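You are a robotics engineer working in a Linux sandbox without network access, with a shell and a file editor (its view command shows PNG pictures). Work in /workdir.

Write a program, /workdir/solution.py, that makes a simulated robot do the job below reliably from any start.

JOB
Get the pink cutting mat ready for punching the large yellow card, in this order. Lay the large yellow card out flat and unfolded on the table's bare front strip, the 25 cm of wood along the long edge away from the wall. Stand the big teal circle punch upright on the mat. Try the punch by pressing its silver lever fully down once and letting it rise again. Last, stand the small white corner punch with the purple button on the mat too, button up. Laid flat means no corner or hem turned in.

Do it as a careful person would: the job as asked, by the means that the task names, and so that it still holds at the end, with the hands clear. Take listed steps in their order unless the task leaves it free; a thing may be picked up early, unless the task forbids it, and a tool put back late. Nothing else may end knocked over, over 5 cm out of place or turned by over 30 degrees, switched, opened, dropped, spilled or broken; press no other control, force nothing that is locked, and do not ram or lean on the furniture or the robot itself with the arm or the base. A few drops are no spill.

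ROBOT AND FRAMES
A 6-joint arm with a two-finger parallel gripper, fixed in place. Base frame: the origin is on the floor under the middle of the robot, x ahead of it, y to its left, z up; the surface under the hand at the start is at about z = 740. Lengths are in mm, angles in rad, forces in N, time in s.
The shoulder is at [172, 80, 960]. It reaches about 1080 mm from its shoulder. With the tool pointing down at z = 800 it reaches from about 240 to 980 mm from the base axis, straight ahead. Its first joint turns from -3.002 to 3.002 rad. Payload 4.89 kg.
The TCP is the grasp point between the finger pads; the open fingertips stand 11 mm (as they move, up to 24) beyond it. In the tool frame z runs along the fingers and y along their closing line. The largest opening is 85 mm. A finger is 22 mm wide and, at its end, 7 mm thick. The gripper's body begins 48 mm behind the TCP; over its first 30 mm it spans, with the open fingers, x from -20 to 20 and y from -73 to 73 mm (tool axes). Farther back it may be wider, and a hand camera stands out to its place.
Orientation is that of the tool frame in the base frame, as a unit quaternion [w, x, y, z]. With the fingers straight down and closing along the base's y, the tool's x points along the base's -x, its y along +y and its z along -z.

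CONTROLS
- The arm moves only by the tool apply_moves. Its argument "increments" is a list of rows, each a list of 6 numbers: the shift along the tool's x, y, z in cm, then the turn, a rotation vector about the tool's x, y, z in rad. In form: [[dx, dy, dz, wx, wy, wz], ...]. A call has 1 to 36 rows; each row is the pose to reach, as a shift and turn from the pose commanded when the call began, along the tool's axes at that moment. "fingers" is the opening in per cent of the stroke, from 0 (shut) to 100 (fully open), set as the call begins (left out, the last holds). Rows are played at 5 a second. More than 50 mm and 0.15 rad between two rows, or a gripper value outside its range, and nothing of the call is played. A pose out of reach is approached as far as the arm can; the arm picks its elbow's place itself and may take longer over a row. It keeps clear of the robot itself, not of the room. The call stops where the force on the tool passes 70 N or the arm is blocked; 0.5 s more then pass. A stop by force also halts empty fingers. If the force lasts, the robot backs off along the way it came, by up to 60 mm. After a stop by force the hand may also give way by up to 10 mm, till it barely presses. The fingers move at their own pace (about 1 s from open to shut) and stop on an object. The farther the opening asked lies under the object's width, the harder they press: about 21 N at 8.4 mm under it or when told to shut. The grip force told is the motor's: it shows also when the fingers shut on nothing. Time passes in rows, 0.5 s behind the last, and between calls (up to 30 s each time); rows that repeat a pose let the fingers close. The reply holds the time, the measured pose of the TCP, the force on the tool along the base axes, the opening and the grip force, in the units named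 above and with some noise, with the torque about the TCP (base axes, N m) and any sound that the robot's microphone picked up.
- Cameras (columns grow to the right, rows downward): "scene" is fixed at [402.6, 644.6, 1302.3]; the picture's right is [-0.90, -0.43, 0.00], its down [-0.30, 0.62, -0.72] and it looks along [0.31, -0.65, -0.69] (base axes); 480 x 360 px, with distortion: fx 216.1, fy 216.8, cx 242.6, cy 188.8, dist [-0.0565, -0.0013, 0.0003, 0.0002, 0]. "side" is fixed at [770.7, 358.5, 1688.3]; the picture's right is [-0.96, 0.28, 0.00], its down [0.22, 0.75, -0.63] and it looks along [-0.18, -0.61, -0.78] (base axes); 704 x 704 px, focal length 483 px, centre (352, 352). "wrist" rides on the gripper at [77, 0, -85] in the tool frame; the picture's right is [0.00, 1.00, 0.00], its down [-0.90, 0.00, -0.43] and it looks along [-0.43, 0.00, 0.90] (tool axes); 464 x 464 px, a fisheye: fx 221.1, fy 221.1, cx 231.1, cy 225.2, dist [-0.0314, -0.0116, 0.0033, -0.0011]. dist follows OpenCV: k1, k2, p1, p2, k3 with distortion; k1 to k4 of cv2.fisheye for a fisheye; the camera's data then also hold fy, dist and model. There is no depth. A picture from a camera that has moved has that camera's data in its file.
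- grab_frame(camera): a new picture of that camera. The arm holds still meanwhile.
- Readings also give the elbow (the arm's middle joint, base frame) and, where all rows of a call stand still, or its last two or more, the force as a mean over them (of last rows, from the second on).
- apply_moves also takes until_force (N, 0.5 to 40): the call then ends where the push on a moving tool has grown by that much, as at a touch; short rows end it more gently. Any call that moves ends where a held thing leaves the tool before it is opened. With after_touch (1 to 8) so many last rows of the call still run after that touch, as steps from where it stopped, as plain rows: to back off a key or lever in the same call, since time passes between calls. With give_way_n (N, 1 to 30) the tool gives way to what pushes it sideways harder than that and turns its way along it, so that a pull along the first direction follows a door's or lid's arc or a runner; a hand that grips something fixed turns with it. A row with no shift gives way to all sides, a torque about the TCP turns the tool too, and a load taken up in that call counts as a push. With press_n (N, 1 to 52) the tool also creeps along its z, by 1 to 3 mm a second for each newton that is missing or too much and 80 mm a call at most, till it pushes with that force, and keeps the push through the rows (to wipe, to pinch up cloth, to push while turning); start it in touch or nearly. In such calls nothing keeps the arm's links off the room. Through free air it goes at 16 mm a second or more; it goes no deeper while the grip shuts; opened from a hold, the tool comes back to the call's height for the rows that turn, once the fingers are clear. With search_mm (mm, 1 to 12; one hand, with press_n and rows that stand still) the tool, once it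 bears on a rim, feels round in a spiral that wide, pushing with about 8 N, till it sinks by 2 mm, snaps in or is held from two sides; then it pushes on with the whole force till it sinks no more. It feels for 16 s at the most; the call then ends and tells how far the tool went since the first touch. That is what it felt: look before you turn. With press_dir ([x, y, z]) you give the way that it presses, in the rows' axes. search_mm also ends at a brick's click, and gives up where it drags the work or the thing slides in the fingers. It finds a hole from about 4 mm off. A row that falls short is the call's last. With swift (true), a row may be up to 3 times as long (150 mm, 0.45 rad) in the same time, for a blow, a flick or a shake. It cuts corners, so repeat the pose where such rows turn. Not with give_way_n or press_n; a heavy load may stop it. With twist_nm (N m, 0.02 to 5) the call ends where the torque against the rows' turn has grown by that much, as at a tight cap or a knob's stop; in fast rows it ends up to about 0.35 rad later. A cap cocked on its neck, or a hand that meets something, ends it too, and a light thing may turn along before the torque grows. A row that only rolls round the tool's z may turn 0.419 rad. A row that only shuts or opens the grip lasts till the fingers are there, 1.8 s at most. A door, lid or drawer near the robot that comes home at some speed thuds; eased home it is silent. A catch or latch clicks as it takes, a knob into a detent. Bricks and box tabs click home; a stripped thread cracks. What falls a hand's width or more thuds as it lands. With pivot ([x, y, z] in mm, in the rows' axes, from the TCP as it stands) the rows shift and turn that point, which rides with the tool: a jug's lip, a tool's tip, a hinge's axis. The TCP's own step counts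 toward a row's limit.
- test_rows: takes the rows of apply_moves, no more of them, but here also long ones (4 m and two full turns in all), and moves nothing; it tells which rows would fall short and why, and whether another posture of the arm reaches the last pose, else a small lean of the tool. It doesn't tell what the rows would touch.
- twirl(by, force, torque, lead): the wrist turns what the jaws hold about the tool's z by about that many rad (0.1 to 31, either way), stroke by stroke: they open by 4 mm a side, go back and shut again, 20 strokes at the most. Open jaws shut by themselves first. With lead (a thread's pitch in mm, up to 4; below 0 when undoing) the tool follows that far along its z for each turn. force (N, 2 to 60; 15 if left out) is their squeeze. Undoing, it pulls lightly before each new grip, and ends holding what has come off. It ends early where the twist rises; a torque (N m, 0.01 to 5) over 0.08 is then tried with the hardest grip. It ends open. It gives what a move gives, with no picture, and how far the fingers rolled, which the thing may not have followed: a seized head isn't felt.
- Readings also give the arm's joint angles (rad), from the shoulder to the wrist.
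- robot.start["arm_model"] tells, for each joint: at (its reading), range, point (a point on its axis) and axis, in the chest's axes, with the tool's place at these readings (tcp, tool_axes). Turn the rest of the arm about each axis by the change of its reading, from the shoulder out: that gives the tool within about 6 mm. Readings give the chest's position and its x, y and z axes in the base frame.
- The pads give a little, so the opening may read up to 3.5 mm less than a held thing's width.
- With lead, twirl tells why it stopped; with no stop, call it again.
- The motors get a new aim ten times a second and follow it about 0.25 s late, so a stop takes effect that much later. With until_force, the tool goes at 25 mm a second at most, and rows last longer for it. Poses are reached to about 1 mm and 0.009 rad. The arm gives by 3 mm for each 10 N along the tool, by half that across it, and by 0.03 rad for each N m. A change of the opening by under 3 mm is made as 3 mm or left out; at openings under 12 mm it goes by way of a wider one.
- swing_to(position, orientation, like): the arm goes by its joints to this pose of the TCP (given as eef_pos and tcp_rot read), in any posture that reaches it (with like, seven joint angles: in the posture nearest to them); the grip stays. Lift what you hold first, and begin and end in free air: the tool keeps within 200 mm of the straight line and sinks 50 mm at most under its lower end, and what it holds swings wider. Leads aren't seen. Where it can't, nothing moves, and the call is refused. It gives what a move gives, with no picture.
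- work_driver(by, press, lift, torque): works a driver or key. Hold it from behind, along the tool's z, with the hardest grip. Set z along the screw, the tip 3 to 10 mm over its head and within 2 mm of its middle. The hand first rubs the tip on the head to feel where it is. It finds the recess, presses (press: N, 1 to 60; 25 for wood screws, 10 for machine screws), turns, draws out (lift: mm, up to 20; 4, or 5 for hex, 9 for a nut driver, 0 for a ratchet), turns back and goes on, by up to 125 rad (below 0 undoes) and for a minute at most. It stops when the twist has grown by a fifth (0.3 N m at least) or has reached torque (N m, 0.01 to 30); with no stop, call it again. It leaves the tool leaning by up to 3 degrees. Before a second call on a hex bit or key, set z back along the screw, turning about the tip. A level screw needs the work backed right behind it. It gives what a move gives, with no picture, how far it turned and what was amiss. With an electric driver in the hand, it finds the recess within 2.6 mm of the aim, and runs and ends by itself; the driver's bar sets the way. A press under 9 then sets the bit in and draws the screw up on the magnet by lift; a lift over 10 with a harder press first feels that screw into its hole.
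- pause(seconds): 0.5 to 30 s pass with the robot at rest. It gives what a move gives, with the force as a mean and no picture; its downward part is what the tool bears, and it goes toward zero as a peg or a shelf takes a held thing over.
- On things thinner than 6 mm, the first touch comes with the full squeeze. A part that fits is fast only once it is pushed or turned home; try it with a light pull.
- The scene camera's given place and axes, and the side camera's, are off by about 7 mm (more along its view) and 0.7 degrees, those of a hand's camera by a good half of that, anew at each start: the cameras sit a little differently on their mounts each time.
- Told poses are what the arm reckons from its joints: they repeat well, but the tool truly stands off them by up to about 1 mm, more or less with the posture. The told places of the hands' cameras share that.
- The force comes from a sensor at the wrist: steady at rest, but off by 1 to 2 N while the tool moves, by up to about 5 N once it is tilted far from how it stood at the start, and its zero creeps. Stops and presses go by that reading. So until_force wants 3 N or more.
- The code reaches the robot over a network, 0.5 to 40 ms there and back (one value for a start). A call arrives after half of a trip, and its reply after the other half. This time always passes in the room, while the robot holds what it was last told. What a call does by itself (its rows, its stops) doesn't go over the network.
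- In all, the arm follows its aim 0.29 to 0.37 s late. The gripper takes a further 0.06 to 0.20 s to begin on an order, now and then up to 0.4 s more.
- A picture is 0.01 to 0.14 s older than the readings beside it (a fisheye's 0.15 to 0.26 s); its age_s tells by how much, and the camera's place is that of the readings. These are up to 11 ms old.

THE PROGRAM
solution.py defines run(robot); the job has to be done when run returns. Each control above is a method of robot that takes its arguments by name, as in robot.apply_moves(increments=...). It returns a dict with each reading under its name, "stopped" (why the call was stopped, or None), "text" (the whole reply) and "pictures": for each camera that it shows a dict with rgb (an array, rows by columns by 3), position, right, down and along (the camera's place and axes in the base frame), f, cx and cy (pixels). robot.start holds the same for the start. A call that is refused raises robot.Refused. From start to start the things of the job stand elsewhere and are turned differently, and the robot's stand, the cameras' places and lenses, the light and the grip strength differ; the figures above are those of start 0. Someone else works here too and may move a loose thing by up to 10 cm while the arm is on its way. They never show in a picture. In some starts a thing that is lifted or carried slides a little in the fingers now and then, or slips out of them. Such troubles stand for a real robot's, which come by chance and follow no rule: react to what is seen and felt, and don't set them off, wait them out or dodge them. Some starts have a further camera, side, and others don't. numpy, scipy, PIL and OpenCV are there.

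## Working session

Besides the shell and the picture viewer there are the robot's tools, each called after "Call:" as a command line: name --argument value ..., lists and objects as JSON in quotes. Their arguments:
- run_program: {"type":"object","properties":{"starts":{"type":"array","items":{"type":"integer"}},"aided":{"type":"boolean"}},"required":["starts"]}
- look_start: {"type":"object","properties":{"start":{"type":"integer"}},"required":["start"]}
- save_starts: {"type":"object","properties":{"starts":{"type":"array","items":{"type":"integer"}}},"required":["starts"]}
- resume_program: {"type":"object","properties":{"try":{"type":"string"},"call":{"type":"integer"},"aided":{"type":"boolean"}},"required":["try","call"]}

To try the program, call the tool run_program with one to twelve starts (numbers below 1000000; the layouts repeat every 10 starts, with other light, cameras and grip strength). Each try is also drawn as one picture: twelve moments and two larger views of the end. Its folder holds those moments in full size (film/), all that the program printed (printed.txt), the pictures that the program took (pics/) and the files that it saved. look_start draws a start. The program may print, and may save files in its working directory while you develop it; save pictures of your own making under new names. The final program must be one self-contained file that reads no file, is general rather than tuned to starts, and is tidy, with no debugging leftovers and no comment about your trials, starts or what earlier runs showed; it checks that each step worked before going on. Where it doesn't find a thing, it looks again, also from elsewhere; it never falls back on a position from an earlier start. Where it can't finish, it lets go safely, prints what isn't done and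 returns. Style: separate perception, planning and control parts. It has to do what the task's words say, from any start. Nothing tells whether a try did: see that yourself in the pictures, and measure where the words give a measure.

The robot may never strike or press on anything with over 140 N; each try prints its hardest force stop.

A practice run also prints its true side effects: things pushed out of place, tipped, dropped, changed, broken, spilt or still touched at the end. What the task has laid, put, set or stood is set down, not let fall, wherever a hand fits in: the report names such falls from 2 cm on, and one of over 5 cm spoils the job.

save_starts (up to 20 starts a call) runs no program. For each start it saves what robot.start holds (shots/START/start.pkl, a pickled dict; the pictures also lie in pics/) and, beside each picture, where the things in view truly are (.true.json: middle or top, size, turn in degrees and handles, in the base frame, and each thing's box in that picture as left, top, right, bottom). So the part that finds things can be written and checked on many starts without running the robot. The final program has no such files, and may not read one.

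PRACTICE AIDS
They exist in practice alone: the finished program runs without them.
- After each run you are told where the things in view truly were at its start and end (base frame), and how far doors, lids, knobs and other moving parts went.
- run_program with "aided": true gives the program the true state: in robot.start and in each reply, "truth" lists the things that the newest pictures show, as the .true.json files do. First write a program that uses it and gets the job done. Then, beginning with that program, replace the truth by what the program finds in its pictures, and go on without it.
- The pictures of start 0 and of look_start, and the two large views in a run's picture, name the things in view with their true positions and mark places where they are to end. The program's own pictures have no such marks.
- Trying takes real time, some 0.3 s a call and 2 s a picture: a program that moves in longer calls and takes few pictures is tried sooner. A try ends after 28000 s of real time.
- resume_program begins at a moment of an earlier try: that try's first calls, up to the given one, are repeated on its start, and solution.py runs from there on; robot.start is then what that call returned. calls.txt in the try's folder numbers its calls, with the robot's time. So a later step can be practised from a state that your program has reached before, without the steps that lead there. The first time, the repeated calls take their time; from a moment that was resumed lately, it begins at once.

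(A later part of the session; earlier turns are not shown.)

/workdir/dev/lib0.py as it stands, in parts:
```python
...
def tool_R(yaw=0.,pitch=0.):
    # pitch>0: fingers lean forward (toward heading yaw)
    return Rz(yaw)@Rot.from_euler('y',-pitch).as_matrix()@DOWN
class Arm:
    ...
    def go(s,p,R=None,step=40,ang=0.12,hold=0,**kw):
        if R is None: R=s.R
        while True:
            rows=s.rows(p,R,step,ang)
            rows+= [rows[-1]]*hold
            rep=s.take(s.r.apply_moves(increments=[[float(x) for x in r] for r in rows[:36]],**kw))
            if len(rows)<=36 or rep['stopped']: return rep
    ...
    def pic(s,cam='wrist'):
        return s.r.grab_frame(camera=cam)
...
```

Call:
run_program --starts '[7]' --aided true

```text
start 7: the program ran to its end; ended at 93 s after 58 calls; force stops 0; side effects: none; picture: runs/005_start7/film.png
truly, at the start (base frame, mm): perforated card middle [743.0, -254.0, 744.0], its own corners [[672.0, -151.0, 742.0], [664.0, -351.0, 742.0], [814.0, -357.0, 742.0], [822.0, -157.0, 742.0]], 100% lying open; table front strip top [410.0, -250.0, 740.0], turned -90.0 degrees; circle punch middle [1052.0, -71.0, 781.0], turned -90.0 degrees; pink cutting mat top [750.0, -250.0, 742.0], turned -90.0 degrees; circle punch lever middle [1076.0, -71.0, 850.0], turned to -0.0 degrees (shut 0.0, open 24.0); corner rounder middle [375.0, -537.0, 755.0], turned -161.0 degrees; perforated card middle [645.0, 185.0, 742.0], its own corners [[567.0, 282.0, 740.0], [574.0, 82.0, 740.0], [723.0, 88.0, 740.0], [717.0, 287.0, 740.0]], 100% lying open
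truly, at the end (base frame, mm): perforated card middle [729.0, -254.0, 743.0], its own corners [[658.0, -151.0, 742.0], [650.0, -350.0, 742.0], [800.0, -357.0, 742.0], [808.0, -157.0, 742.0]], 100% lying open; table front strip top [410.0, -250.0, 740.0], turned -90.0 degrees; circle punch middle [752.0, -191.0, 784.0], turned -90.0 degrees; pink cutting mat top [752.0, -251.0, 742.0], turned -90.0 degrees; circle punch lever middle [775.0, -191.0, 852.0], turned to -0.0 degrees (shut 0.0, open 24.0); corner rounder middle [744.0, -329.0, 757.0], turned -161.0 degrees; corner rounder button middle [750.0, -348.0, 781.0], slid to -0.0 (shut 0.0, open 8.0); cutting mat middle [752.0, -251.0, 741.0], turned -90.0 degrees; circle punch ram middle [719.0, -191.0, 779.0], slid to -0.0 (shut 0.0, open 4.0); punch drawer middle [693.0, -191.0, 750.0], slid to 0.0 (shut 0.0, open 92.0); paper strip middle [650.0, -514.0, 740.0], its own corners [[552.0, -478.0, 740.0], [745.0, -560.0, 740.0], [749.0, -551.0, 740.0], [555.0, -469.0, 740.0]], 100% lying open; glue stick cap middle [755.0, -615.0, 816.0], turned -90.0 degrees; glue stick middle [755.0, -615.0, 778.0], turned -90.0 degrees; steel ruler middle [753.0, -79.0, 742.0], turned 179.0 degrees; thanks stamp middle [855.0, -628.0, 768.0], turned -71.0 degrees; embosser upper die middle [1035.0, -230.0, 767.0], slid to -0.0 (shut 0.0, open 4.0)
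truly, parts that move: circle punch lever turns from 0 (shut) to 24 (open) degrees: -0 at the start, -0 to 24 on the way, -0 at the end; punch drawer slides from 0 (shut) to 92 (open) mm: 0 at the start, 0 to 0 on the way, 0 at the end; embosser upper die slides from 0 (shut) to 4 (open) mm: -0 at the start, -0 to -0 on the way, -0 at the end; embosser lever turns from 0 (shut) to 28 (open) degrees: -0 at the start, -0 to -0 on the way, -0 at the end; stars drawer slides from 0 (shut) to 100 (open) mm: 0 at the start, 0 to 0 on the way, 0 at the end; tags drawer slides from 0 (shut) to 100 (open) mm: 0 at the start, 0 to 0 on the way, 0 at the end; spares drawer slides from 0 (shut) to 100 (open) mm: 0 at the start, 0 to 0 on the way, 0 at the end; stapler arm turns from 0 (shut) to 10 (open) degrees: -0 at the start, -0 to -0 on the way, -0 at the end
21, 0.27, 0.02] 0.0 20.0 []
    {'name': 'circle punch', 'centre': [750.0, -191.0, 783.0], 'yaw': -90.0, 'tilt': 0, 'foot_top_z': [742.0, 825.0]}
    {'name': 'circle punch lever', 'centre': [781.0, -191.0, 818.0], 'handles': [[818.0, -191.0, 818.0]], 'pivot': [698.0, -191.0, 818.0], 'now': 24.0}
    {'name': 'cutting mat', 'centre': [750.0, -250.0, 741.0], 'yaw': -90.0, 'tilt': 0, 'foot_top_z': [740.0, 742.0]}
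up None 65.6 [806.1, -190.8, 930.2] [-0.2, -0.9, 0.7] [0.13, -0.02, -0.02] 0.0 24.1 []
    {'name': 'circle punch', 'centre': [752.0, -191.0, 784.0], 'yaw': -90.0, 'tilt': 0, 'foot_top_z': [742.0, 825.0]}
    {'name': 'circle punch lever', 'centre': [775.0, -191.0, 852.0], 'handles': [[809.0, -191.0, 867.0]], 'pivot': [699.0, -191.0, 818.0], 'now': -0.0}
    {'name': 'cutting mat', 'centre': [752.0, -251.0, 741.0], 'yaw': -90.0, 'tilt': 0, 'foot_top_z': [740.0, 742.0]}
over None 69.8 [382.9, -556.6, 923.8] [-0.48, -0.33, 0.71] [-0.01, 0.02, 0.0] 85.2 0.1 []
down None 73.1 [381.1, -556.2, 771.8] [-0.13, -0.49, 0.7] [0.06, 0.0, 0.0] 85.2 0.1 []
grip None 75.8 [381.3, -556.3, 772.3] [-0.03, 0.06, 2.63] [0.01, -0.12, 0.01] 52.0 30.0 []
lift None 78.1 [381.2, -556.0, 791.5] [-0.27, -0.15, -1.56] [0.02, -0.01, -0.02] 52.0 29.5 []
    {'name': 'corner rounder', 'centre': [375.0, -535.0, 774.0], 'yaw': -161.0, 'tilt': 0, 'foot_top_z': [759.0, 789.0]}
    {'name': 'corner rounder button', 'centre': [381.0, -554.0, 798.0], 'now': -0.0}
carry None 81.0 [420.2, -350.4, 791.9] [-0.3, -0.1, -1.7] [-0.01, -0.06, -0.01] 52.0 29.6 []
carry None 85.7 [750.0, -349.2, 791.2] [0.18, -0.5, -1.47] [0.02, 0.04, 0.0] 52.0 29.2 []
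down stopped in row 11: the force on the tool changed by as much as was asked; the commanded pose now lies on the row's line, as far along as the tool got 88.5 [750.2, -349.4, 774.5] [-0.3, -1.0, 0.6] [0.1, -0.03, 0.01] 52.0 29.3 [('stopped in row 11', "the force on the tool changed by as much as was asked; the commanded pose now lies on the row's line, as far along as the tool got")]
pause None 89.5 [750.2, -349.4, 774.5] [-0.57, -0.98, 0.56] [0.1, -0.06, 0.01] 52.0 29.8 []
open None 91.5 [750.2, -349.4, 774.6] [-0.54, -0.73, 0.72] [0.06, -0.08, 0.01] 85.2 0.0 []
up None 93.0 [749.5, -348.9, 924.6] [-0.1, 0.0, 0.1] [0.0, 0.0, -0.03] 85.2 0.0 []
    {'name': 'corner rounder', 'centre': [744.0, -329.0, 757.0], 'yaw': -161.0, 'tilt': 0, 'foot_top_z': [742.0, 773.0]}
    {'name': 'corner rounder button', 'centre': [750.0, -348.0, 781.0], 'now': -0.0}
```

```bash
cd /workdir; cat $(ls -d runs/* | tail -1)/printed.txt | cut -c1-200
```

```text
over None 3.1 [699.7, -100.1, 1000.4] [-0.2, -0.9, 0.3] [0.14, -0.01, -0.01] 85.2 0.1 []
over None 6.5 [1042.5, -71.9, 914.9] [-0.1, -1.2, 1.9] [0.12, 0.08, 0.1] 55.2 0.2 []
down None 8.2 [1071.8, -70.6, 852.3] [-0.5, -0.9, 2.1] [0.09, 0.05, 0.09] 55.2 0.1 []
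grip None 10.7 [1071.8, -70.3, 852.2] [-0.74, -0.39, 2.44] [0.2, 0.11, 0.0] 33.6 29.7 []
lift None 12.9 [1071.8, -71.9, 873.4] [-0.06, -0.54, -11.57] [0.01, 0.08, 0.06] 33.6 29.7 []
    {'name': 'circle punch', 'centre': [1059.0, -72.0, 800.0], 'yaw': -90.0, 'tilt': 6, 'foot_top_z': [748.0, 851.0]}
    {'name': 'circle punch lever', 'centre': [1076.0, -72.0, 870.0], 'handles': [[1108.0, -72.0, 888.0]], 'pivot': [1004.0, -73.0, 829.0], 'now': -0.0}
carry None 18.6 [770.7, -69.2, 874.0] [-0.24, -0.41, -11.57] [0.01, 0.12, 0.04] 33.6 30.3 []
carry None 21.9 [769.4, -190.0, 874.2] [-0.31, -0.47, -11.28] [-0.02, 0.11, 0.05] 33.6 29.9 []
    {'name': 'circle punch', 'centre': [759.0, -191.0, 799.0], 'yaw': -90.0, 'tilt': 8, 'foot_top_z': [745.0, 854.0]}
    {'name': 'circle punch lever', 'centre': [774.0, -191.0, 870.0], 'handles': [[805.0, -190.0, 889.0]], 'pivot': [703.0, -191.0, 827.0], 'now': -0.0}
down stopped in row 13: the force on the tool changed by as much as was asked; the commanded pose now lies on the row's line, as far along as the tool got 25.0 [768.9, -189.9, 855.4] [0.0, -1.4, -9.3]
pause None 26.0 [769.0, -189.9, 855.5] [-0.32, -1.49, -9.87] [0.06, 0.25, 0.12] 33.6 29.8 []
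open None 27.9 [769.3, -190.4, 855.6] [-0.48, -0.79, 0.78] [0.07, 0.05, 0.06] 56.0 0.0 []
up None 30.1 [729.9, -190.0, 935.8] [-0.5, -1.0, 1.8] [0.14, 0.02, 0.07] 56.0 0.0 []
    {'name': 'circle punch', 'centre': [750.0, -191.0, 784.0], 'yaw': -90.0, 'tilt': 0, 'foot_top_z': [742.0, 825.0]}
    {'name': 'circle punch lever', 'centre': [773.0, -190.0, 852.0], 'handles': [[807.0, -190.0, 867.0]], 'pivot': [697.0, -191.0, 818.0], 'now': -0.0}
    {'name': 'cutting mat', 'centre': [750.0, -250.0, 741.0], 'yaw': -90.0, 'tilt': 0, 'foot_top_z': [740.0, 742.0]}
over None 32.4 [807.8, -189.8, 949.3] [-0.17, -0.19, 0.66] [0.03, 0.01, -0.02] 0.0 24.1 []
over None 33.7 [808.7, -190.6, 909.6] [-0.28, -0.31, -0.14] [0.04, -0.04, 0.0] 0.0 24.0 []
26 903.5 None 34.9 [806.4, -188.9, 903.6] [-0.14, -0.5, 0.52] [0.08, -0.02, 0.02] 0.0 24.4 []
24 899.6 None 36.2 [807.1, -189.4, 902.6] [-5.16, -0.15, 6.37] [0.07, 0.05, 0.01] 0.0 20.1 []
22 895.7 None 37.5 [808.6, -189.4, 899.9] [-6.01, 1.16, 9.35] [0.09, 0.02, 0.02] 0.0 19.9 []
20 891.7 None 38.8 [809.9, -189.5, 897.0] [-6.3, 1.15, 10.07] [0.17, 0.05, 0.03] 0.0 20.3 []
18 887.7 None 40.1 [811.5, -189.2, 893.7] [-7.05, 1.27, 11.04] [0.08, 0.02, 0.02] 0.0 19.6 []
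16 883.6 None 41.4 [813.0, -189.6, 890.0] [-6.72, 1.5, 12.31] [0.15, 0.06, 0.0] 0.0 19.4 []
14 879.5 None 42.6 [814.3, -189.6, 886.7] [-5.82, 0.53, 13.81] [0.11, 0.01, 0.02] 0.0 19.9 []
12 875.4 None 43.9 [815.4, -189.5, 883.0] [-5.27, 0.89, 14.58] [0.0, -0.01, 0.02] 0.0 20.0 []
10 871.2 None 45.2 [816.3, -189.7, 879.7] [-5.41, 1.76, 15.67] [0.02, -0.07, -0.01] 0.0 19.8 []
8 867.0 None 46.5 [817.4, -189.6, 876.0] [-5.04, 1.97, 16.28] [0.16, -0.06, 0.03] 0.0 20.2 []
6 862.8 None 47.8 [818.2, -189.5, 872.7] [-4.13, 1.4, 17.46] [0.09, -0.11, -0.01] 0.0 19.7 []
4 858.5 None 49.0 [819.0, -189.7, 869.2] [-3.88, 1.4, 18.91] [0.09, -0.16, 0.02] 0.0 20.2 []
2 854.3 None 50.3 [819.7, -189.6, 865.4] [-1.73, 0.49, 20.61] [0.08, -0.15, 0.0] 0.0 20.0 []
0 850.0 None 51.6 [819.9, -189.7, 861.9] [-1.17, 2.49, 21.4] [0.07, -0.24, 0.0] 0.0 19.7 []
-2 846.0 None 52.9 [820.4, -189.5, 858.4] [1.34, 1.58, 22.52] [0.06, -0.24, 0.04] 0.0 20.4 []
-4 842.0 None 54.2 [820.7, -189.7, 855.2] [0.17, 1.38, 22.85] [0.09, -0.28, 0.03] 0.0 20.3 []
-6 838.0 None 55.4 [821.1, -189.5, 852.0] [-0.81, 1.74, 24.22] [0.09, -0.27, 0.03] 0.0 19.7 []
-8 834.0 None 56.7 [821.3, -189.4, 849.3] [1.62, 0.8, 27.46] [0.06, -0.07, 0.03] 0.0 19.8 [('heard', 'thud')]
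-10 830.0 None 58.0 [821.4, -189.6, 847.9] [2.86, 2.51, 31.11] [0.16, 0.05, 0.01] 0.0 19.5 []
-12 826.0 None 59.3 [821.4, -189.6, 847.8] [0.52, 3.41, 39.04] [0.2, 0.15, 0.02] 0.0 19.7 []
-14 822.0 None 60.6 [821.4, -189.6, 847.8] [-1.25, 4.16, 46.52] [0.22, 0.23, 0.01] 0.0 19.4 []
-16 818.0 None 61.8 [821.4, -189.7, 847.7] [-2.97, 4.92, 53.93] [0.21, 0.27, 0.02] 0.0 20.0 []
    {'name': 'circle punch', 'centre': [750.0, -191.0, 783.0], 'yaw': -90.0, 'tilt': 0, 'foot_top_z': [742.0, 825.0]}
    {'name': 'circle punch lever', 'centre': [781.0, -191.0, 818.0], 'handles': [[818.0, -191.0, 818.0]], 'pivot': [698.0, -191.0, 818.0], 'now': 24.0}
    {'name': 'cutting mat', 'centre': [750.0, -250.0, 741.0], 'yaw': -90.0, 'tilt': 0, 'foot_top_z': [740.0, 742.0]}
up None 65.6 [806.1, -190.8, 930.2] [-0.2, -0.9, 0.7] [0.13, -0.02, -0.02] 0.0 24.1 []
    {'name': 'circle punch', 'centre': [752.0, -191.0, 784.0], 'yaw': -90.0, 'tilt': 0, 'foot_top_z': [742.0, 825.0]}
    {'name': 'circle punch lever', 'centre': [775.0, -191.0, 852.0], 'handles': [[809.0, -191.0, 867.0]], 'pivot': [699.0, -191.0, 818.0], 'now': -0.0}
    {'name': 'cutting mat', 'centre': [752.0, -251.0, 741.0], 'yaw': -90.0, 'tilt': 0, 'foot_top_z': [740.0, 742.0]}
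over None 69.8 [382.9, -556.6, 923.8] [-0.48, -0.33, 0.71] [-0.01, 0.02, 0.0] 85.2 0.1 []
down None 73.1 [381.1, -556.2, 771.8] [-0.13, -0.49, 0.7] [0.06, 0.0, 0.0] 85.2 0.1 []
grip None 75.8 [381.3, -556.3, 772.3] [-0.03, 0.06, 2.63] [0.01, -0.12, 0.01] 52.0 30.0 []
lift None 78.1 [381.2, -556.0, 791.5] [-0.27, -0.15, -1.56] [0.02, -0.01, -0.02] 52.0 29.5 []
    {'name': 'corner rounder', 'centre': [375.0, -535.0, 774.0], 'yaw': -161.0, 'tilt': 0, 'foot_top_z': [759.0, 789.0]}
    {'name': 'corner rounder button', 'centre': [381.0, -554.0, 798.0], 'now': -0.0}
carry None 81.0 [420.2, -350.4, 791.9] [-0.3, -0.1, -1.7] [-0.01, -0.06, -0.01] 52.0 29.6 []
carry None 85.7 [750.0, -349.2, 791.2] [0.18, -0.5, -1.47] [0.02, 0.04, 0.0] 52.0 29.2 []
down stopped in row 11: the force on the tool changed by as much as was asked; the commanded pose now lies on the row's line, as far along as the tool got 88.5 [750.2, -349.4, 774.5] [-0.3, -1.0, 0.6]
pause None 89.5 [750.2, -349.4, 774.5] [-0.57, -0.98, 0.56] [0.1, -0.06, 0.01] 52.0 29.8 []
open None 91.5 [750.2, -349.4, 774.6] [-0.54, -0.73, 0.72] [0.06, -0.08, 0.01] 85.2 0.0 []
up None 93.0 [749.5, -348.9, 924.6] [-0.1, 0.0, 0.1] [0.0, 0.0, -0.03] 85.2 0.0 []
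    {'name': 'corner rounder', 'centre': [744.0, -329.0, 757.0], 'yaw': -161.0, 'tilt': 0, 'foot_top_z': [742.0, 773.0]}
    {'name': 'corner rounder button', 'centre': [750.0, -348.0, 781.0], 'now': -0.0}
```

```bash
cd /workdir; cat > dev/s2.py <<'E'
def run(robot):
    a=Arm(robot); T={}; log=[]
    rng=np.random.default_rng(int(abs(robot.start['eef_pos'][0])*10))
    def note(rep):
        for t in rep['truth']:
            if t['name']=='perforated card' and t['top_z']<743.5: continue
            T[t['name']]=t
    note(robot.start)
    def at(tag,p,yaw,pitch,**kw):
        a.go(p,tool_R(yaw,pitch),step=48,ang=0.145,hold=2,**kw)
        r=a.pic(); note(r)
        log.append(dict(tag=tag,pic=r['pictures']['wrist'],p=a.p,R=a.R,gap=a.last['finger_gap'],truth=dict(T)))
    z=np.array([0,0,1.])
    at('s',[450,-150,1090],0.9,-0.1)
    at('s',[480,-300,1150],0,0.05)
    at('s',[420,-450,1060],-1.2,-0.1)
    t=T['corner rounder']; C=np.array(t['centre']);C[2]=740; an=np.radians(t['yaw']+90); u=np.array([np.cos(an),np.sin(an),0])
    yaw=(an+np.pi/2+1.0+np.pi/2)%np.pi-np.pi/2-1.0
    at('c',C+u*20+z*150+rng.normal(size=3)*[10,10,0],yaw,0)
    at('c',C+u*20+z*85,yaw,0)
    a.go(a.p+z*80)
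    c=np.array(T['perforated card']['centre'])
    at('k',c+z*170,0,0)
    at('k',c+z*60,0,0)
    a.go(a.p+z*180)
    t=T['circle punch']; P=np.array(t['centre']);P[2]=740; an=np.radians(t['yaw']+90); u=np.array([np.cos(an),np.sin(an),0])
    at('p',P+[-130,0,230],0,0.2)
    yaw=(an+np.pi/2)%np.pi-np.pi/2
    g=P+u*13+z*108
    lean=np.clip((g[0]-935)/300,0,0.5)
    R=Rot.from_euler('y',-lean).as_matrix()@tool_R(yaw,0)
    a.go(g-R[:,2]*100,R,step=48,ang=0.145,hold=2,fingers=75)
    r=a.pic(); note(r)
    log.append(dict(tag='p',pic=r['pictures']['wrist'],p=a.p,R=a.R,gap=a.last['finger_gap'],truth=dict(T)))
    pickle.dump(dict(log=log,cams=list(robot.start['pictures'])),open('log.pkl','wb'))
E
cat dev/lib0.py dev/s2.py > solution.py
```

```text
(no output)
```

Call:
run_program --starts '[0,1,2,3,4,5,6,7,8,9,26,38]' --aided true

```text
start 0: the program ran to its end; ended at 23 s after 20 calls; force stops 0; side effects: none; picture: runs/006_start0/film.png
truly, at the start (base frame, mm): perforated card middle [693.0, -304.0, 744.0], its own corners [[622.0, -201.0, 742.0], [614.0, -401.0, 742.0], [764.0, -407.0, 742.0], [772.0, -207.0, 742.0]], 100% lying open; table front strip top [360.0, -300.0, 740.0], turned -90.0 degrees; circle punch middle [997.0, -130.0, 781.0], turned -90.0 degrees; pink cutting mat top [700.0, -300.0, 742.0], turned -90.0 degrees; circle punch lever middle [1021.0, -130.0, 850.0], turned to -0.0 degrees (shut 0.0, open 24.0); corner rounder middle [300.0, -467.0, 755.0], turned 15.0 degrees; corner rounder button middle [295.0, -448.0, 779.0], slid to -0.0 (shut 0.0, open 8.0); paper strip middle [600.0, -564.0, 740.0], its own corners [[502.0, -528.0, 740.0], [695.0, -610.0, 740.0], [699.0, -601.0, 740.0], [505.0, -519.0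, 740.0]], 100% lying open; cutting mat middle [700.0, -300.0, 741.0], turned -90.0 degrees
truly, at the end (base frame, mm): perforated card middle [693.0, -304.0, 744.0], its own corners [[622.0, -201.0, 742.0], [614.0, -401.0, 742.0], [764.0, -407.0, 742.0], [772.0, -207.0, 742.0]], 100% lying open; table front strip top [360.0, -300.0, 740.0], turned -90.0 degrees; circle punch middle [997.0, -130.0, 781.0], turned -90.0 degrees; pink cutting mat top [700.0, -300.0, 742.0], turned -90.0 degrees; circle punch lever middle [1021.0, -130.0, 850.0], turned to -0.0 degrees (shut 0.0, open 24.0); corner rounder middle [300.0, -467.0, 755.0], turned 15.0 degrees; circle punch ram middle [965.0, -130.0, 777.0], slid to -0.0 (shut 0.0, open 4.0); embosser lever middle [1029.0, -280.0, 835.0], turned to -0.0 degrees (shut 0.0, open 28.0); punch drawer middle [939.0, -130.0, 748.0], slid to 0.0 (shut 0.0, open 92.0); stars drawer middle [1022.0, 61.0, 850.0], slid to 0.0 (shut 0.0, open 100.0); embosser upper die middle [985.0, -280.0, 767.0], slid to -0.0 (shut 0.0, open 4.0); tags drawer middle [1022.0, 61.0, 804.0], slid to 0.0 (shut 0.0, open 100.0); seal embosser middle [1026.0, -280.0, 774.0], turned -90.0 degrees; paper scrap middle [895.0, -15.0, 741.0], its own corners [[860.0, -1.0, 740.0], [923.0, -41.0, 742.0], [930.0, -29.0, 742.0], [867.0, 11.0, 740.0]], 100% lying open; finished thank-you card middle [1035.0, 110.0, 884.0], its own corners [[1009.0, 171.0, 884.0], [988.0, 63.0, 886.0], [1061.0, 49.0, 884.0], [1082.0, 157.0, 884.0]], 100% lying open; spares drawer middle [1022.0, 61.0, 758.0], slid to 0.0 (shut 0.0, open 100.0)
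truly, parts that move: circle punch lever turns from 0 (shut) to 24 (open) degrees: -0 at the start, -0 to -0 on the way, -0 at the end; corner rounder button slides from 0 (shut) to 8 (open) mm: -0 at the start, -0 to -0 on the way, -0 at the end; embosser upper die slides from 0 (shut) to 4 (open) mm: -0 at the start, -0 to -0 on the way, -0 at the end; punch drawer slides from 0 (shut) to 92 (open) mm: 0 at the start, 0 to 0 on the way, 0 at the end; embosser lever turns from 0 (shut) to 28 (open) degrees: -0 at the start, -0 to -0 on the way, -0 at the end; circle punch ram slides from 0 (shut) to 4 (open) mm: -0 at the start, -0 to -0 on the way, -0 at the end; stars drawer slides from 0 (shut) to 100 (open) mm: 0 at the start, 0 to 0 on the way, 0 at the end; tags drawer slides from 0 (shut) to 100 (open) mm: 0 at the start, 0 to 0 on the way, 0 at the end

start 1: the program ran to its end; ended at 23 s after 20 calls; force stops 0; side effects: none; picture: runs/006_start1/film.png
truly, at the start (base frame, mm): perforated card middle [693.0, -254.0, 744.0], its own corners [[622.0, -151.0, 742.0], [614.0, -350.0, 742.0], [764.0, -356.0, 742.0], [772.0, -157.0, 742.0]], 100% lying open; table front strip top [360.0, -250.0, 740.0], turned -90.0 degrees; circle punch middle [1014.0, -89.0, 781.0], turned -110.0 degrees; pink cutting mat top [700.0, -250.0, 742.0], turned -90.0 degrees; circle punch lever middle [1035.0, -97.0, 850.0], turned to -0.0 degrees (shut 0.0, open 24.0); corner rounder middle [345.0, -605.0, 755.0], turned 164.0 degrees; corner rounder button middle [339.0, -624.0, 779.0], slid to -0.0 (shut 0.0, open 8.0)
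truly, at the end (base frame, mm): perforated card middle [693.0, -254.0, 744.0], its own corners [[622.0, -151.0, 742.0], [614.0, -350.0, 742.0], [764.0, -356.0, 742.0], [772.0, -157.0, 742.0]], 100% lying open; table front strip top [360.0, -250.0, 740.0], turned -90.0 degrees; circle punch middle [1014.0, -89.0, 781.0], turned -110.0 degrees; pink cutting mat top [700.0, -250.0, 742.0], turned -90.0 degrees; circle punch lever middle [1035.0, -97.0, 850.0], turned to -0.0 degrees (shut 0.0, open 24.0); corner rounder middle [345.0, -605.0, 755.0], turned 164.0 degrees; circle punch ram middle [983.0, -78.0, 777.0], slid to -0.0 (shut 0.0, open 4.0); embosser lever middle [1029.0, -230.0, 835.0], turned to -0.0 degrees (shut 0.0, open 28.0); punch drawer middle [959.0, -69.0, 748.0], slid to 0.0 (shut 0.0, open 92.0); embosser upper die middle [985.0, -230.0, 767.0], slid to -0.0 (shut 0.0, open 4.0); stars drawer middle [1022.0, 111.0, 850.0], slid to 0.0 (shut 0.0, open 100.0); seal embosser middle [1026.0, -230.0, 774.0], turned -90.0 degrees; tags drawer middle [1022.0, 111.0, 804.0], slid to 0.0 (shut 0.0, open 100.0); paper scrap middle [895.0, 35.0, 741.0], its own corners [[860.0, 49.0, 740.0], [923.0, 9.0, 742.0], [930.0, 21.0, 742.0], [867.0, 61.0, 740.0]], 100% lying open; finished thank-you card middle [1035.0, 160.0, 884.0], its own corners [[1009.0, 221.0, 884.0], [988.0, 113.0, 886.0], [1061.0, 99.0, 884.0], [1082.0, 207.0, 884.0]], 100% lying open; spares drawer middle [1022.0, 111.0, 758.0], slid to 0.0 (shut 0.0, open 100.0)
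truly, parts that move: circle punch lever turns from 0 (shut) to 24 (open) degrees: -0 at the start, -0 to -0 on the way, -0 at the end; corner rounder button slides from 0 (shut) to 8 (open) mm: -0 at the start, -0 to -0 on the way, -0 at the end; embosser upper die slides from 0 (shut) to 4 (open) mm: -0 at the start, -0 to -0 on the way, -0 at the end; embosser lever turns from 0 (shut) to 28 (open) degrees: -0 at the start, -0 to -0 on the way, -0 at the end; punch drawer slides from 0 (shut) to 92 (open) mm: 0 at the start, 0 to 0 on the way, 0 at the end; circle punch ram slides from 0 (shut) to 4 (open) mm: -0 at the start, -0 to -0 on the way, -0 at the end; stars drawer slides from 0 (shut) to 100 (open) mm: 0 at the start, 0 to 0 on the way, 0 at the end; tags drawer slides from 0 (shut) to 100 (open) mm: 0 at the start, 0 to 0 on the way, 0 at the end

start 2: the program ran to its end; ended at 23 s after 20 calls; force stops 0; side effects: none; picture: runs/006_start2/film.png
truly, at the start (base frame, mm): perforated card middle [743.0, -304.0, 744.0], its own corners [[672.0, -201.0, 742.0], [664.0, -400.0, 742.0], [814.0, -406.0, 742.0], [822.0, -207.0, 742.0]], 100% lying open; table front strip top [410.0, -300.0, 740.0], turned -90.0 degrees; circle punch middle [1047.0, -130.0, 781.0], turned -90.0 degrees; pink cutting mat top [750.0, -300.0, 742.0], turned -90.0 degrees; circle punch lever middle [1071.0, -130.0, 850.0], turned to -0.0 degrees (shut 0.0, open 24.0); corner rounder middle [505.0, -441.0, 755.0], turned -16.0 degrees; corner rounder button middle [511.0, -422.0, 779.0], slid to -0.0 (shut 0.0, open 8.0)
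truly, at the end (base frame, mm): perforated card middle [743.0, -304.0, 744.0], its own corners [[672.0, -201.0, 742.0], [664.0, -400.0, 742.0], [814.0, -406.0, 742.0], [822.0, -207.0, 742.0]], 100% lying open; table front strip top [410.0, -300.0, 740.0], turned -90.0 degrees; circle punch middle [1047.0, -130.0, 781.0], turned -90.0 degrees; pink cutting mat top [750.0, -300.0, 742.0], turned -90.0 degrees; circle punch lever middle [1071.0, -130.0, 850.0], turned to -0.0 degrees (shut 0.0, open 24.0); corner rounder middle [505.0, -441.0, 755.0], turned -16.0 degrees; circle punch ram middle [1015.0, -130.0, 777.0], slid to -0.0 (shut 0.0, open 4.0); embosser lever middle [1079.0, -280.0, 835.0], turned to -0.0 degrees (shut 0.0, open 28.0); punch drawer middle [989.0, -130.0, 748.0], slid to 0.0 (shut 0.0, open 92.0); stars drawer middle [1072.0, 61.0, 850.0], slid to 0.0 (shut 0.0, open 100.0); embosser upper die middle [1035.0, -280.0, 767.0], slid to -0.0 (shut 0.0, open 4.0); tags drawer middle [1072.0, 61.0, 804.0], slid to 0.0 (shut 0.0, open 100.0); seal embosser middle [1076.0, -280.0, 774.0], turned -90.0 degrees; paper scrap middle [945.0, -15.0, 741.0], its own corners [[910.0, -1.0, 740.0], [973.0, -41.0, 742.0], [980.0, -29.0, 742.0], [917.0, 11.0, 740.0]], 100% lying open; finished thank-you card middle [1085.0, 110.0, 884.0], its own corners [[1059.0, 171.0, 884.0], [1038.0, 63.0, 886.0], [1111.0, 49.0, 884.0], [1132.0, 157.0, 884.0]], 100% lying open; spares drawer middle [1072.0, 61.0, 758.0], slid to 0.0 (shut 0.0, open 100.0)
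truly, parts that move: circle punch lever turns from 0 (shut) to 24 (open) degrees: -0 at the start, -0 to -0 on the way, -0 at the end; corner rounder button slides from 0 (shut) to 8 (open) mm: -0 at the start, -0 to -0 on the way, -0 at the end; embosser upper die slides from 0 (shut) to 4 (open) mm: -0 at the start, -0 to -0 on the way, -0 at the end; punch drawer slides from 0 (shut) to 92 (open) mm: 0 at the start, 0 to 0 on the way, 0 at the end; embosser lever turns from 0 (shut) to 28 (open) degrees: -0 at the start, -0 to -0 on the way, -0 at the end; circle punch ram slides from 0 (shut) to 4 (open) mm: -0 at the start, -0 to -0 on the way, -0 at the end; stars drawer slides from 0 (shut) to 100 (open) mm: 0 at the start, 0 to 0 on the way, 0 at the end; tags drawer slides from 0 (shut) to 100 (open) mm: 0 at the start, 0 to 0 on the way, 0 at the end

start 3: the program ran to its end; ended at 25 s after 20 calls; force stops 0; side effects: none; picture: runs/006_start3/film.png
truly, at the start (base frame, mm): perforated card middle [643.0, -254.0, 744.0], its own corners [[572.0, -151.0, 742.0], [564.0, -351.0, 742.0], [714.0, -357.0, 742.0], [722.0, -157.0, 742.0]], 100% lying open; table front strip top [310.0, -250.0, 740.0], turned -90.0 degrees; circle punch middle [965.0, -65.0, 781.0], turned 2.0 degrees; pink cutting mat top [650.0, -250.0, 742.0], turned -90.0 degrees; circle punch lever middle [964.0, -41.0, 850.0], turned to -0.0 degrees (shut 0.0, open 24.0); corner rounder middle [363.0, -334.0, 755.0], turned 98.0 degrees; perforated card middle [545.0, 185.0, 742.0], its own corners [[467.0, 282.0, 740.0], [474.0, 82.0, 740.0], [623.0, 88.0, 740.0], [617.0, 287.0, 740.0]], 100% lying open; postcard middle [705.0, 170.0, 740.0], its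 own corners [[667.0, 251.0, 740.0], [644.0, 105.0, 742.0], [743.0, 89.0, 740.0], [766.0, 235.0, 740.0]], 100% lying open; steel ruler middle [651.0, -79.0, 742.0], turned 179.0 degrees
truly, at the end (base frame, mm): perforated card middle [643.0, -254.0, 744.0], its own corners [[572.0, -151.0, 742.0], [564.0, -351.0, 742.0], [714.0, -357.0, 742.0], [722.0, -157.0, 742.0]], 100% lying open; table front strip top [310.0, -250.0, 740.0], turned -90.0 degrees; circle punch middle [965.0, -65.0, 781.0], turned 2.0 degrees; pink cutting mat top [650.0, -250.0, 742.0], turned -90.0 degrees; circle punch lever middle [964.0, -41.0, 850.0], turned to -0.0 degrees (shut 0.0, open 24.0); corner rounder middle [302.0, -357.0, 755.0], turned 107.0 degrees; circle punch ram middle [966.0, -97.0, 777.0], slid to -0.0 (shut 0.0, open 4.0); stars drawer middle [972.0, 111.0, 850.0], slid to 0.0 (shut 0.0, open 100.0); punch drawer middle [967.0, -123.0, 748.0], slid to 0.0 (shut 0.0, open 92.0); embosser lever middle [979.0, -230.0, 835.0], turned to -0.0 degrees (shut 0.0, open 28.0); tags drawer middle [972.0, 111.0, 804.0], slid to 0.0 (shut 0.0, open 100.0); finished thank-you card middle [985.0, 160.0, 884.0], its own corners [[959.0, 221.0, 884.0], [938.0, 113.0, 886.0], [1011.0, 99.0, 884.0], [1032.0, 207.0, 884.0]], 100% lying open; paper scrap middle [845.0, 35.0, 741.0], its own corners [[810.0, 49.0, 740.0], [873.0, 9.0, 742.0], [880.0, 21.0, 742.0], [817.0, 61.0, 740.0]], 100% lying open; spares drawer middle [972.0, 111.0, 758.0], slid to 0.0 (shut 0.0, open 100.0); desk chest middle [985.0, 160.0, 812.0], turned -90.0 degrees; embosser upper die middle [935.0, -230.0, 767.0], slid to -0.0 (shut 0.0, open 4.0)
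truly, parts that move: circle punch lever turns from 0 (shut) to 24 (open) degrees: -0 at the start, -0 to -0 on the way, -0 at the end; corner rounder button slides from 0 (shut) to 8 (open) mm: -0 at the start, -0 to -0 on the way, -0 at the end; embosser upper die slides from 0 (shut) to 4 (open) mm: -0 at the start, -0 to -0 on the way, -0 at the end; embosser lever turns from 0 (shut) to 28 (open) degrees: -0 at the start, -0 to -0 on the way, -0 at the end; circle punch ram slides from 0 (shut) to 4 (open) mm: -0 at the start, -0 to -0 on the way, -0 at the end; punch drawer slides from 0 (shut) to 92 (open) mm: 0 at the start, 0 to 0 on the way, 0 at the end; stars drawer slides from 0 (shut) to 100 (open) mm: 0 at the start, 0 to 0 on the way, 0 at the end; tags drawer slides from 0 (shut) to 100 (open) mm: 0 at the start, 0 to 0 on the way, 0 at the end

start 4: the program ran to its end; ended at 23 s after 20 calls; force stops 0; side effects: none; picture: runs/006_start4/film.png
truly, at the start (base frame, mm): perforated card middle [743.0, -254.0, 744.0], its own corners [[672.0, -151.0, 742.0], [664.0, -351.0, 742.0], [814.0, -357.0, 742.0], [822.0, -157.0, 742.0]], 100% lying open; table front strip top [410.0, -250.0, 740.0], turned -90.0 degrees; circle punch middle [1047.0, -80.0, 781.0], turned -90.0 degrees; pink cutting mat top [750.0, -250.0, 742.0], turned -90.0 degrees; circle punch lever middle [1071.0, -80.0, 850.0], turned to -0.0 degrees (shut 0.0, open 24.0); corner rounder middle [346.0, -607.0, 755.0], turned -32.0 degrees; steel ruler middle [751.0, -79.0, 742.0], turned 179.0 degrees; cutting mat middle [750.0, -250.0, 741.0], turned -90.0 degrees
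truly, at the end (base frame, mm): perforated card middle [743.0, -254.0, 744.0], its own corners [[672.0, -151.0, 742.0], [664.0, -351.0, 742.0], [814.0, -357.0, 742.0], [822.0, -157.0, 742.0]], 100% lying open; table front strip top [410.0, -250.0, 740.0], turned -90.0 degrees; circle punch middle [1047.0, -80.0, 781.0], turned -90.0 degrees; pink cutting mat top [750.0, -250.0, 742.0], turned -90.0 degrees; circle punch lever middle [1071.0, -80.0, 850.0], turned to -0.0 degrees (shut 0.0, open 24.0); corner rounder middle [346.0, -607.0, 755.0], turned -32.0 degrees; circle punch ram middle [1015.0, -80.0, 777.0], slid to -0.0 (shut 0.0, open 4.0); embosser lever middle [1079.0, -230.0, 835.0], turned to -0.0 degrees (shut 0.0, open 28.0); punch drawer middle [989.0, -80.0, 748.0], slid to 0.0 (shut 0.0, open 92.0); stars drawer middle [1072.0, 111.0, 850.0], slid to 0.0 (shut 0.0, open 100.0); embosser upper die middle [1035.0, -230.0, 767.0], slid to -0.0 (shut 0.0, open 4.0); seal embosser middle [1076.0, -230.0, 774.0], turned -90.0 degrees; tags drawer middle [1072.0, 111.0, 804.0], slid to 0.0 (shut 0.0, open 100.0); paper scrap middle [945.0, 35.0, 741.0], its own corners [[910.0, 49.0, 740.0], [973.0, 9.0, 742.0], [980.0, 21.0, 742.0], [917.0, 61.0, 740.0]], 100% lying open; finished thank-you card middle [1085.0, 160.0, 884.0], its own corners [[1059.0, 221.0, 884.0], [1038.0, 113.0, 886.0], [1111.0, 99.0, 884.0], [1132.0, 207.0, 884.0]], 100% lying open; spares drawer middle [1072.0, 111.0, 758.0], slid to 0.0 (shut 0.0, open 100.0)
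truly, parts that move: circle punch lever turns from 0 (shut) to 24 (open) degrees: -0 at the start, -0 to -0 on the way, -0 at the end; corner rounder button slides from 0 (shut) to 8 (open) mm: -0 at the start, -0 to -0 on the way, -0 at the end; embosser upper die slides from 0 (shut) to 4 (open) mm: -0 at the start, -0 to -0 on the way, -0 at the end; punch drawer slides from 0 (shut) to 92 (open) mm: 0 at the start, 0 to 0 on the way, 0 at the end; embosser lever turns from 0 (shut) to 28 (open) degrees: -0 at the start, -0 to -0 on the way, -0 at the end; circle punch ram slides from 0 (shut) to 4 (open) mm: -0 at the start, -0 to -0 on the way, -0 at the end; stars drawer slides from 0 (shut) to 100 (open) mm: 0 at the start, 0 to 0 on the way, 0 at the end; tags drawer slides from 0 (shut) to 100 (open) mm: 0 at the start, 0 to 0 on the way, 0 at the end

start 5: the program ran to its end; ended at 24 s after 20 calls; force stops 0; side effects: none; picture: runs/006_start5/film.png
truly, at the start (base frame, mm): perforated card middle [643.0, -204.0, 744.0], its own corners [[572.0, -101.0, 742.0], [564.0, -301.0, 742.0], [714.0, -307.0, 742.0], [722.0, -107.0, 742.0]], 100% lying open; table front strip top [310.0, -200.0, 740.0], turned -90.0 degrees; circle punch middle [945.0, -29.0, 781.0], turned -180.0 degrees; pink cutting mat top [650.0, -200.0, 742.0], turned -90.0 degrees; circle punch lever middle [945.0, -52.0, 850.0], turned to -0.0 degrees (shut 0.0, open 24.0); corner rounder middle [341.0, -359.0, 755.0], turned -76.0 degrees; steel ruler middle [651.0, -29.0, 742.0], turned 179.0 degrees; cutting mat middle [650.0, -200.0, 741.0], turned -90.0 degrees; perforated card middle [545.0, 235.0, 742.0], its own corners [[467.0, 332.0, 740.0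], [474.0, 132.0, 740.0], [623.0, 138.0, 740.0], [617.0, 337.0, 740.0]], 100% lying open; paper scrap middle [845.0, 85.0, 741.0], its own corners [[810.0, 99.0, 740.0], [873.0, 59.0, 742.0], [880.0, 71.0, 742.0], [817.0, 111.0, 740.0]], 100% lying open; postcard middle [705.0, 220.0, 740.0], its own corners [[667.0, 301.0, 740.0], [644.0, 155.0, 742.0], [743.0, 139.0, 740.0], [766.0, 285.0, 740.0]], 100% lying open
truly, at the end (base frame, mm): perforated card middle [643.0, -204.0, 744.0], its own corners [[572.0, -101.0, 742.0], [564.0, -301.0, 742.0], [714.0, -307.0, 742.0], [722.0, -107.0, 742.0]], 100% lying open; table front strip top [310.0, -200.0, 740.0], turned -90.0 degrees; circle punch middle [945.0, -29.0, 781.0], turned -180.0 degrees; pink cutting mat top [650.0, -200.0, 742.0], turned -90.0 degrees; circle punch lever middle [945.0, -52.0, 850.0], turned to -0.0 degrees (shut 0.0, open 24.0); corner rounder middle [341.0, -359.0, 755.0], turned -76.0 degrees; circle punch ram middle [945.0, 4.0, 777.0], slid to -0.0 (shut 0.0, open 4.0); embosser lever middle [979.0, -180.0, 835.0], turned to -0.0 degrees (shut 0.0, open 28.0); punch drawer middle [945.0, 30.0, 748.0], slid to 0.0 (shut 0.0, open 92.0); stars drawer middle [972.0, 161.0, 850.0], slid to 0.0 (shut 0.0, open 100.0); embosser upper die middle [935.0, -180.0, 767.0], slid to -0.0 (shut 0.0, open 4.0); seal embosser middle [976.0, -180.0, 774.0], turned -90.0 degrees; tags drawer middle [972.0, 161.0, 804.0], slid to 0.0 (shut 0.0, open 100.0); paper scrap middle [845.0, 85.0, 741.0], its own corners [[810.0, 99.0, 740.0], [873.0, 59.0, 742.0], [880.0, 71.0, 742.0], [817.0, 111.0, 740.0]], 100% lying open; finished thank-you card middle [985.0, 210.0, 884.0], its own corners [[959.0, 271.0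, 884.0], [938.0, 163.0, 886.0], [1011.0, 149.0, 884.0], [1032.0, 257.0, 884.0]], 100% lying open; spares drawer middle [972.0, 161.0, 758.0], slid to 0.0 (shut 0.0, open 100.0)
truly, parts that move: circle punch lever turns from 0 (shut) to 24 (open) degrees: -0 at the start, -0 to -0 on the way, -0 at the end; corner rounder button slides from 0 (shut) to 8 (open) mm: -0 at the start, -0 to -0 on the way, -0 at the end; embosser upper die slides from 0 (shut) to 4 (open) mm: -0 at the start, -0 to -0 on the way, -0 at the end; embosser lever turns from 0 (shut) to 28 (open) degrees: -0 at the start, -0 to -0 on the way, -0 at the end; circle punch ram slides from 0 (shut) to 4 (open) mm: -0 at the start, -0 to -0 on the way, -0 at the end; punch drawer slides from 0 (shut) to 92 (open) mm: 0 at the start, 0 to 0 on the way, 0 at the end; stars drawer slides from 0 (shut) to 100 (open) mm: 0 at the start, 0 to 0 on the way, 0 at the end; tags drawer slides from 0 (shut) to 100 (open) mm: 0 at the start, 0 to 0 on the way, 0 at the end

start 6: the program ran to its end; ended at 23 s after 20 calls; force stops 0; side effects: none; picture: runs/006_start6/film.png
truly, at the start (base frame, mm): perforated card middle [743.0, -304.0, 744.0], its own corners [[672.0, -201.0, 742.0], [664.0, -401.0, 742.0], [814.0, -407.0, 742.0], [822.0, -207.0, 742.0]], 100% lying open; table front strip top [410.0, -300.0, 740.0], turned -90.0 degrees; circle punch middle [1047.0, -130.0, 781.0], turned -90.0 degrees; pink cutting mat top [750.0, -300.0, 742.0], turned -90.0 degrees; circle punch lever middle [1071.0, -130.0, 850.0], turned to -0.0 degrees (shut 0.0, open 24.0); corner rounder middle [460.0, -504.0, 755.0], turned -155.0 degrees; corner rounder button middle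 [469.0, -522.0, 779.0], slid to -0.0 (shut 0.0, open 8.0)
truly, at the end (base frame, mm): perforated card middle [743.0, -304.0, 744.0], its own corners [[672.0, -201.0, 742.0], [664.0, -401.0, 742.0], [814.0, -407.0, 742.0], [822.0, -207.0, 742.0]], 100% lying open; table front strip top [410.0, -300.0, 740.0], turned -90.0 degrees; circle punch middle [1047.0, -130.0, 781.0], turned -90.0 degrees; pink cutting mat top [750.0, -300.0, 742.0], turned -90.0 degrees; circle punch lever middle [1071.0, -130.0, 850.0], turned to -0.0 degrees (shut 0.0, open 24.0); corner rounder middle [460.0, -504.0, 755.0], turned -155.0 degrees; circle punch ram middle [1015.0, -130.0, 777.0], slid to -0.0 (shut 0.0, open 4.0); embosser lever middle [1079.0, -280.0, 835.0], turned to -0.0 degrees (shut 0.0, open 28.0); punch drawer middle [989.0, -130.0, 748.0], slid to 0.0 (shut 0.0, open 92.0); stars drawer middle [1072.0, 61.0, 850.0], slid to 0.0 (shut 0.0, open 100.0); embosser upper die middle [1035.0, -280.0, 767.0], slid to -0.0 (shut 0.0, open 4.0); seal embosser middle [1076.0, -280.0, 774.0], turned -90.0 degrees; tags drawer middle [1072.0, 61.0, 804.0], slid to 0.0 (shut 0.0, open 100.0); paper scrap middle [945.0, -15.0, 741.0], its own corners [[910.0, -1.0, 740.0], [973.0, -41.0, 742.0], [980.0, -29.0, 742.0], [917.0, 11.0, 740.0]], 100% lying open; finished thank-you card middle [1085.0, 110.0, 884.0], its own corners [[1059.0, 171.0, 884.0], [1038.0, 63.0, 886.0], [1111.0, 49.0, 884.0], [1132.0, 157.0, 884.0]], 100% lying open; spares drawer middle [1072.0, 61.0, 758.0], slid to 0.0 (shut 0.0, open 100.0)
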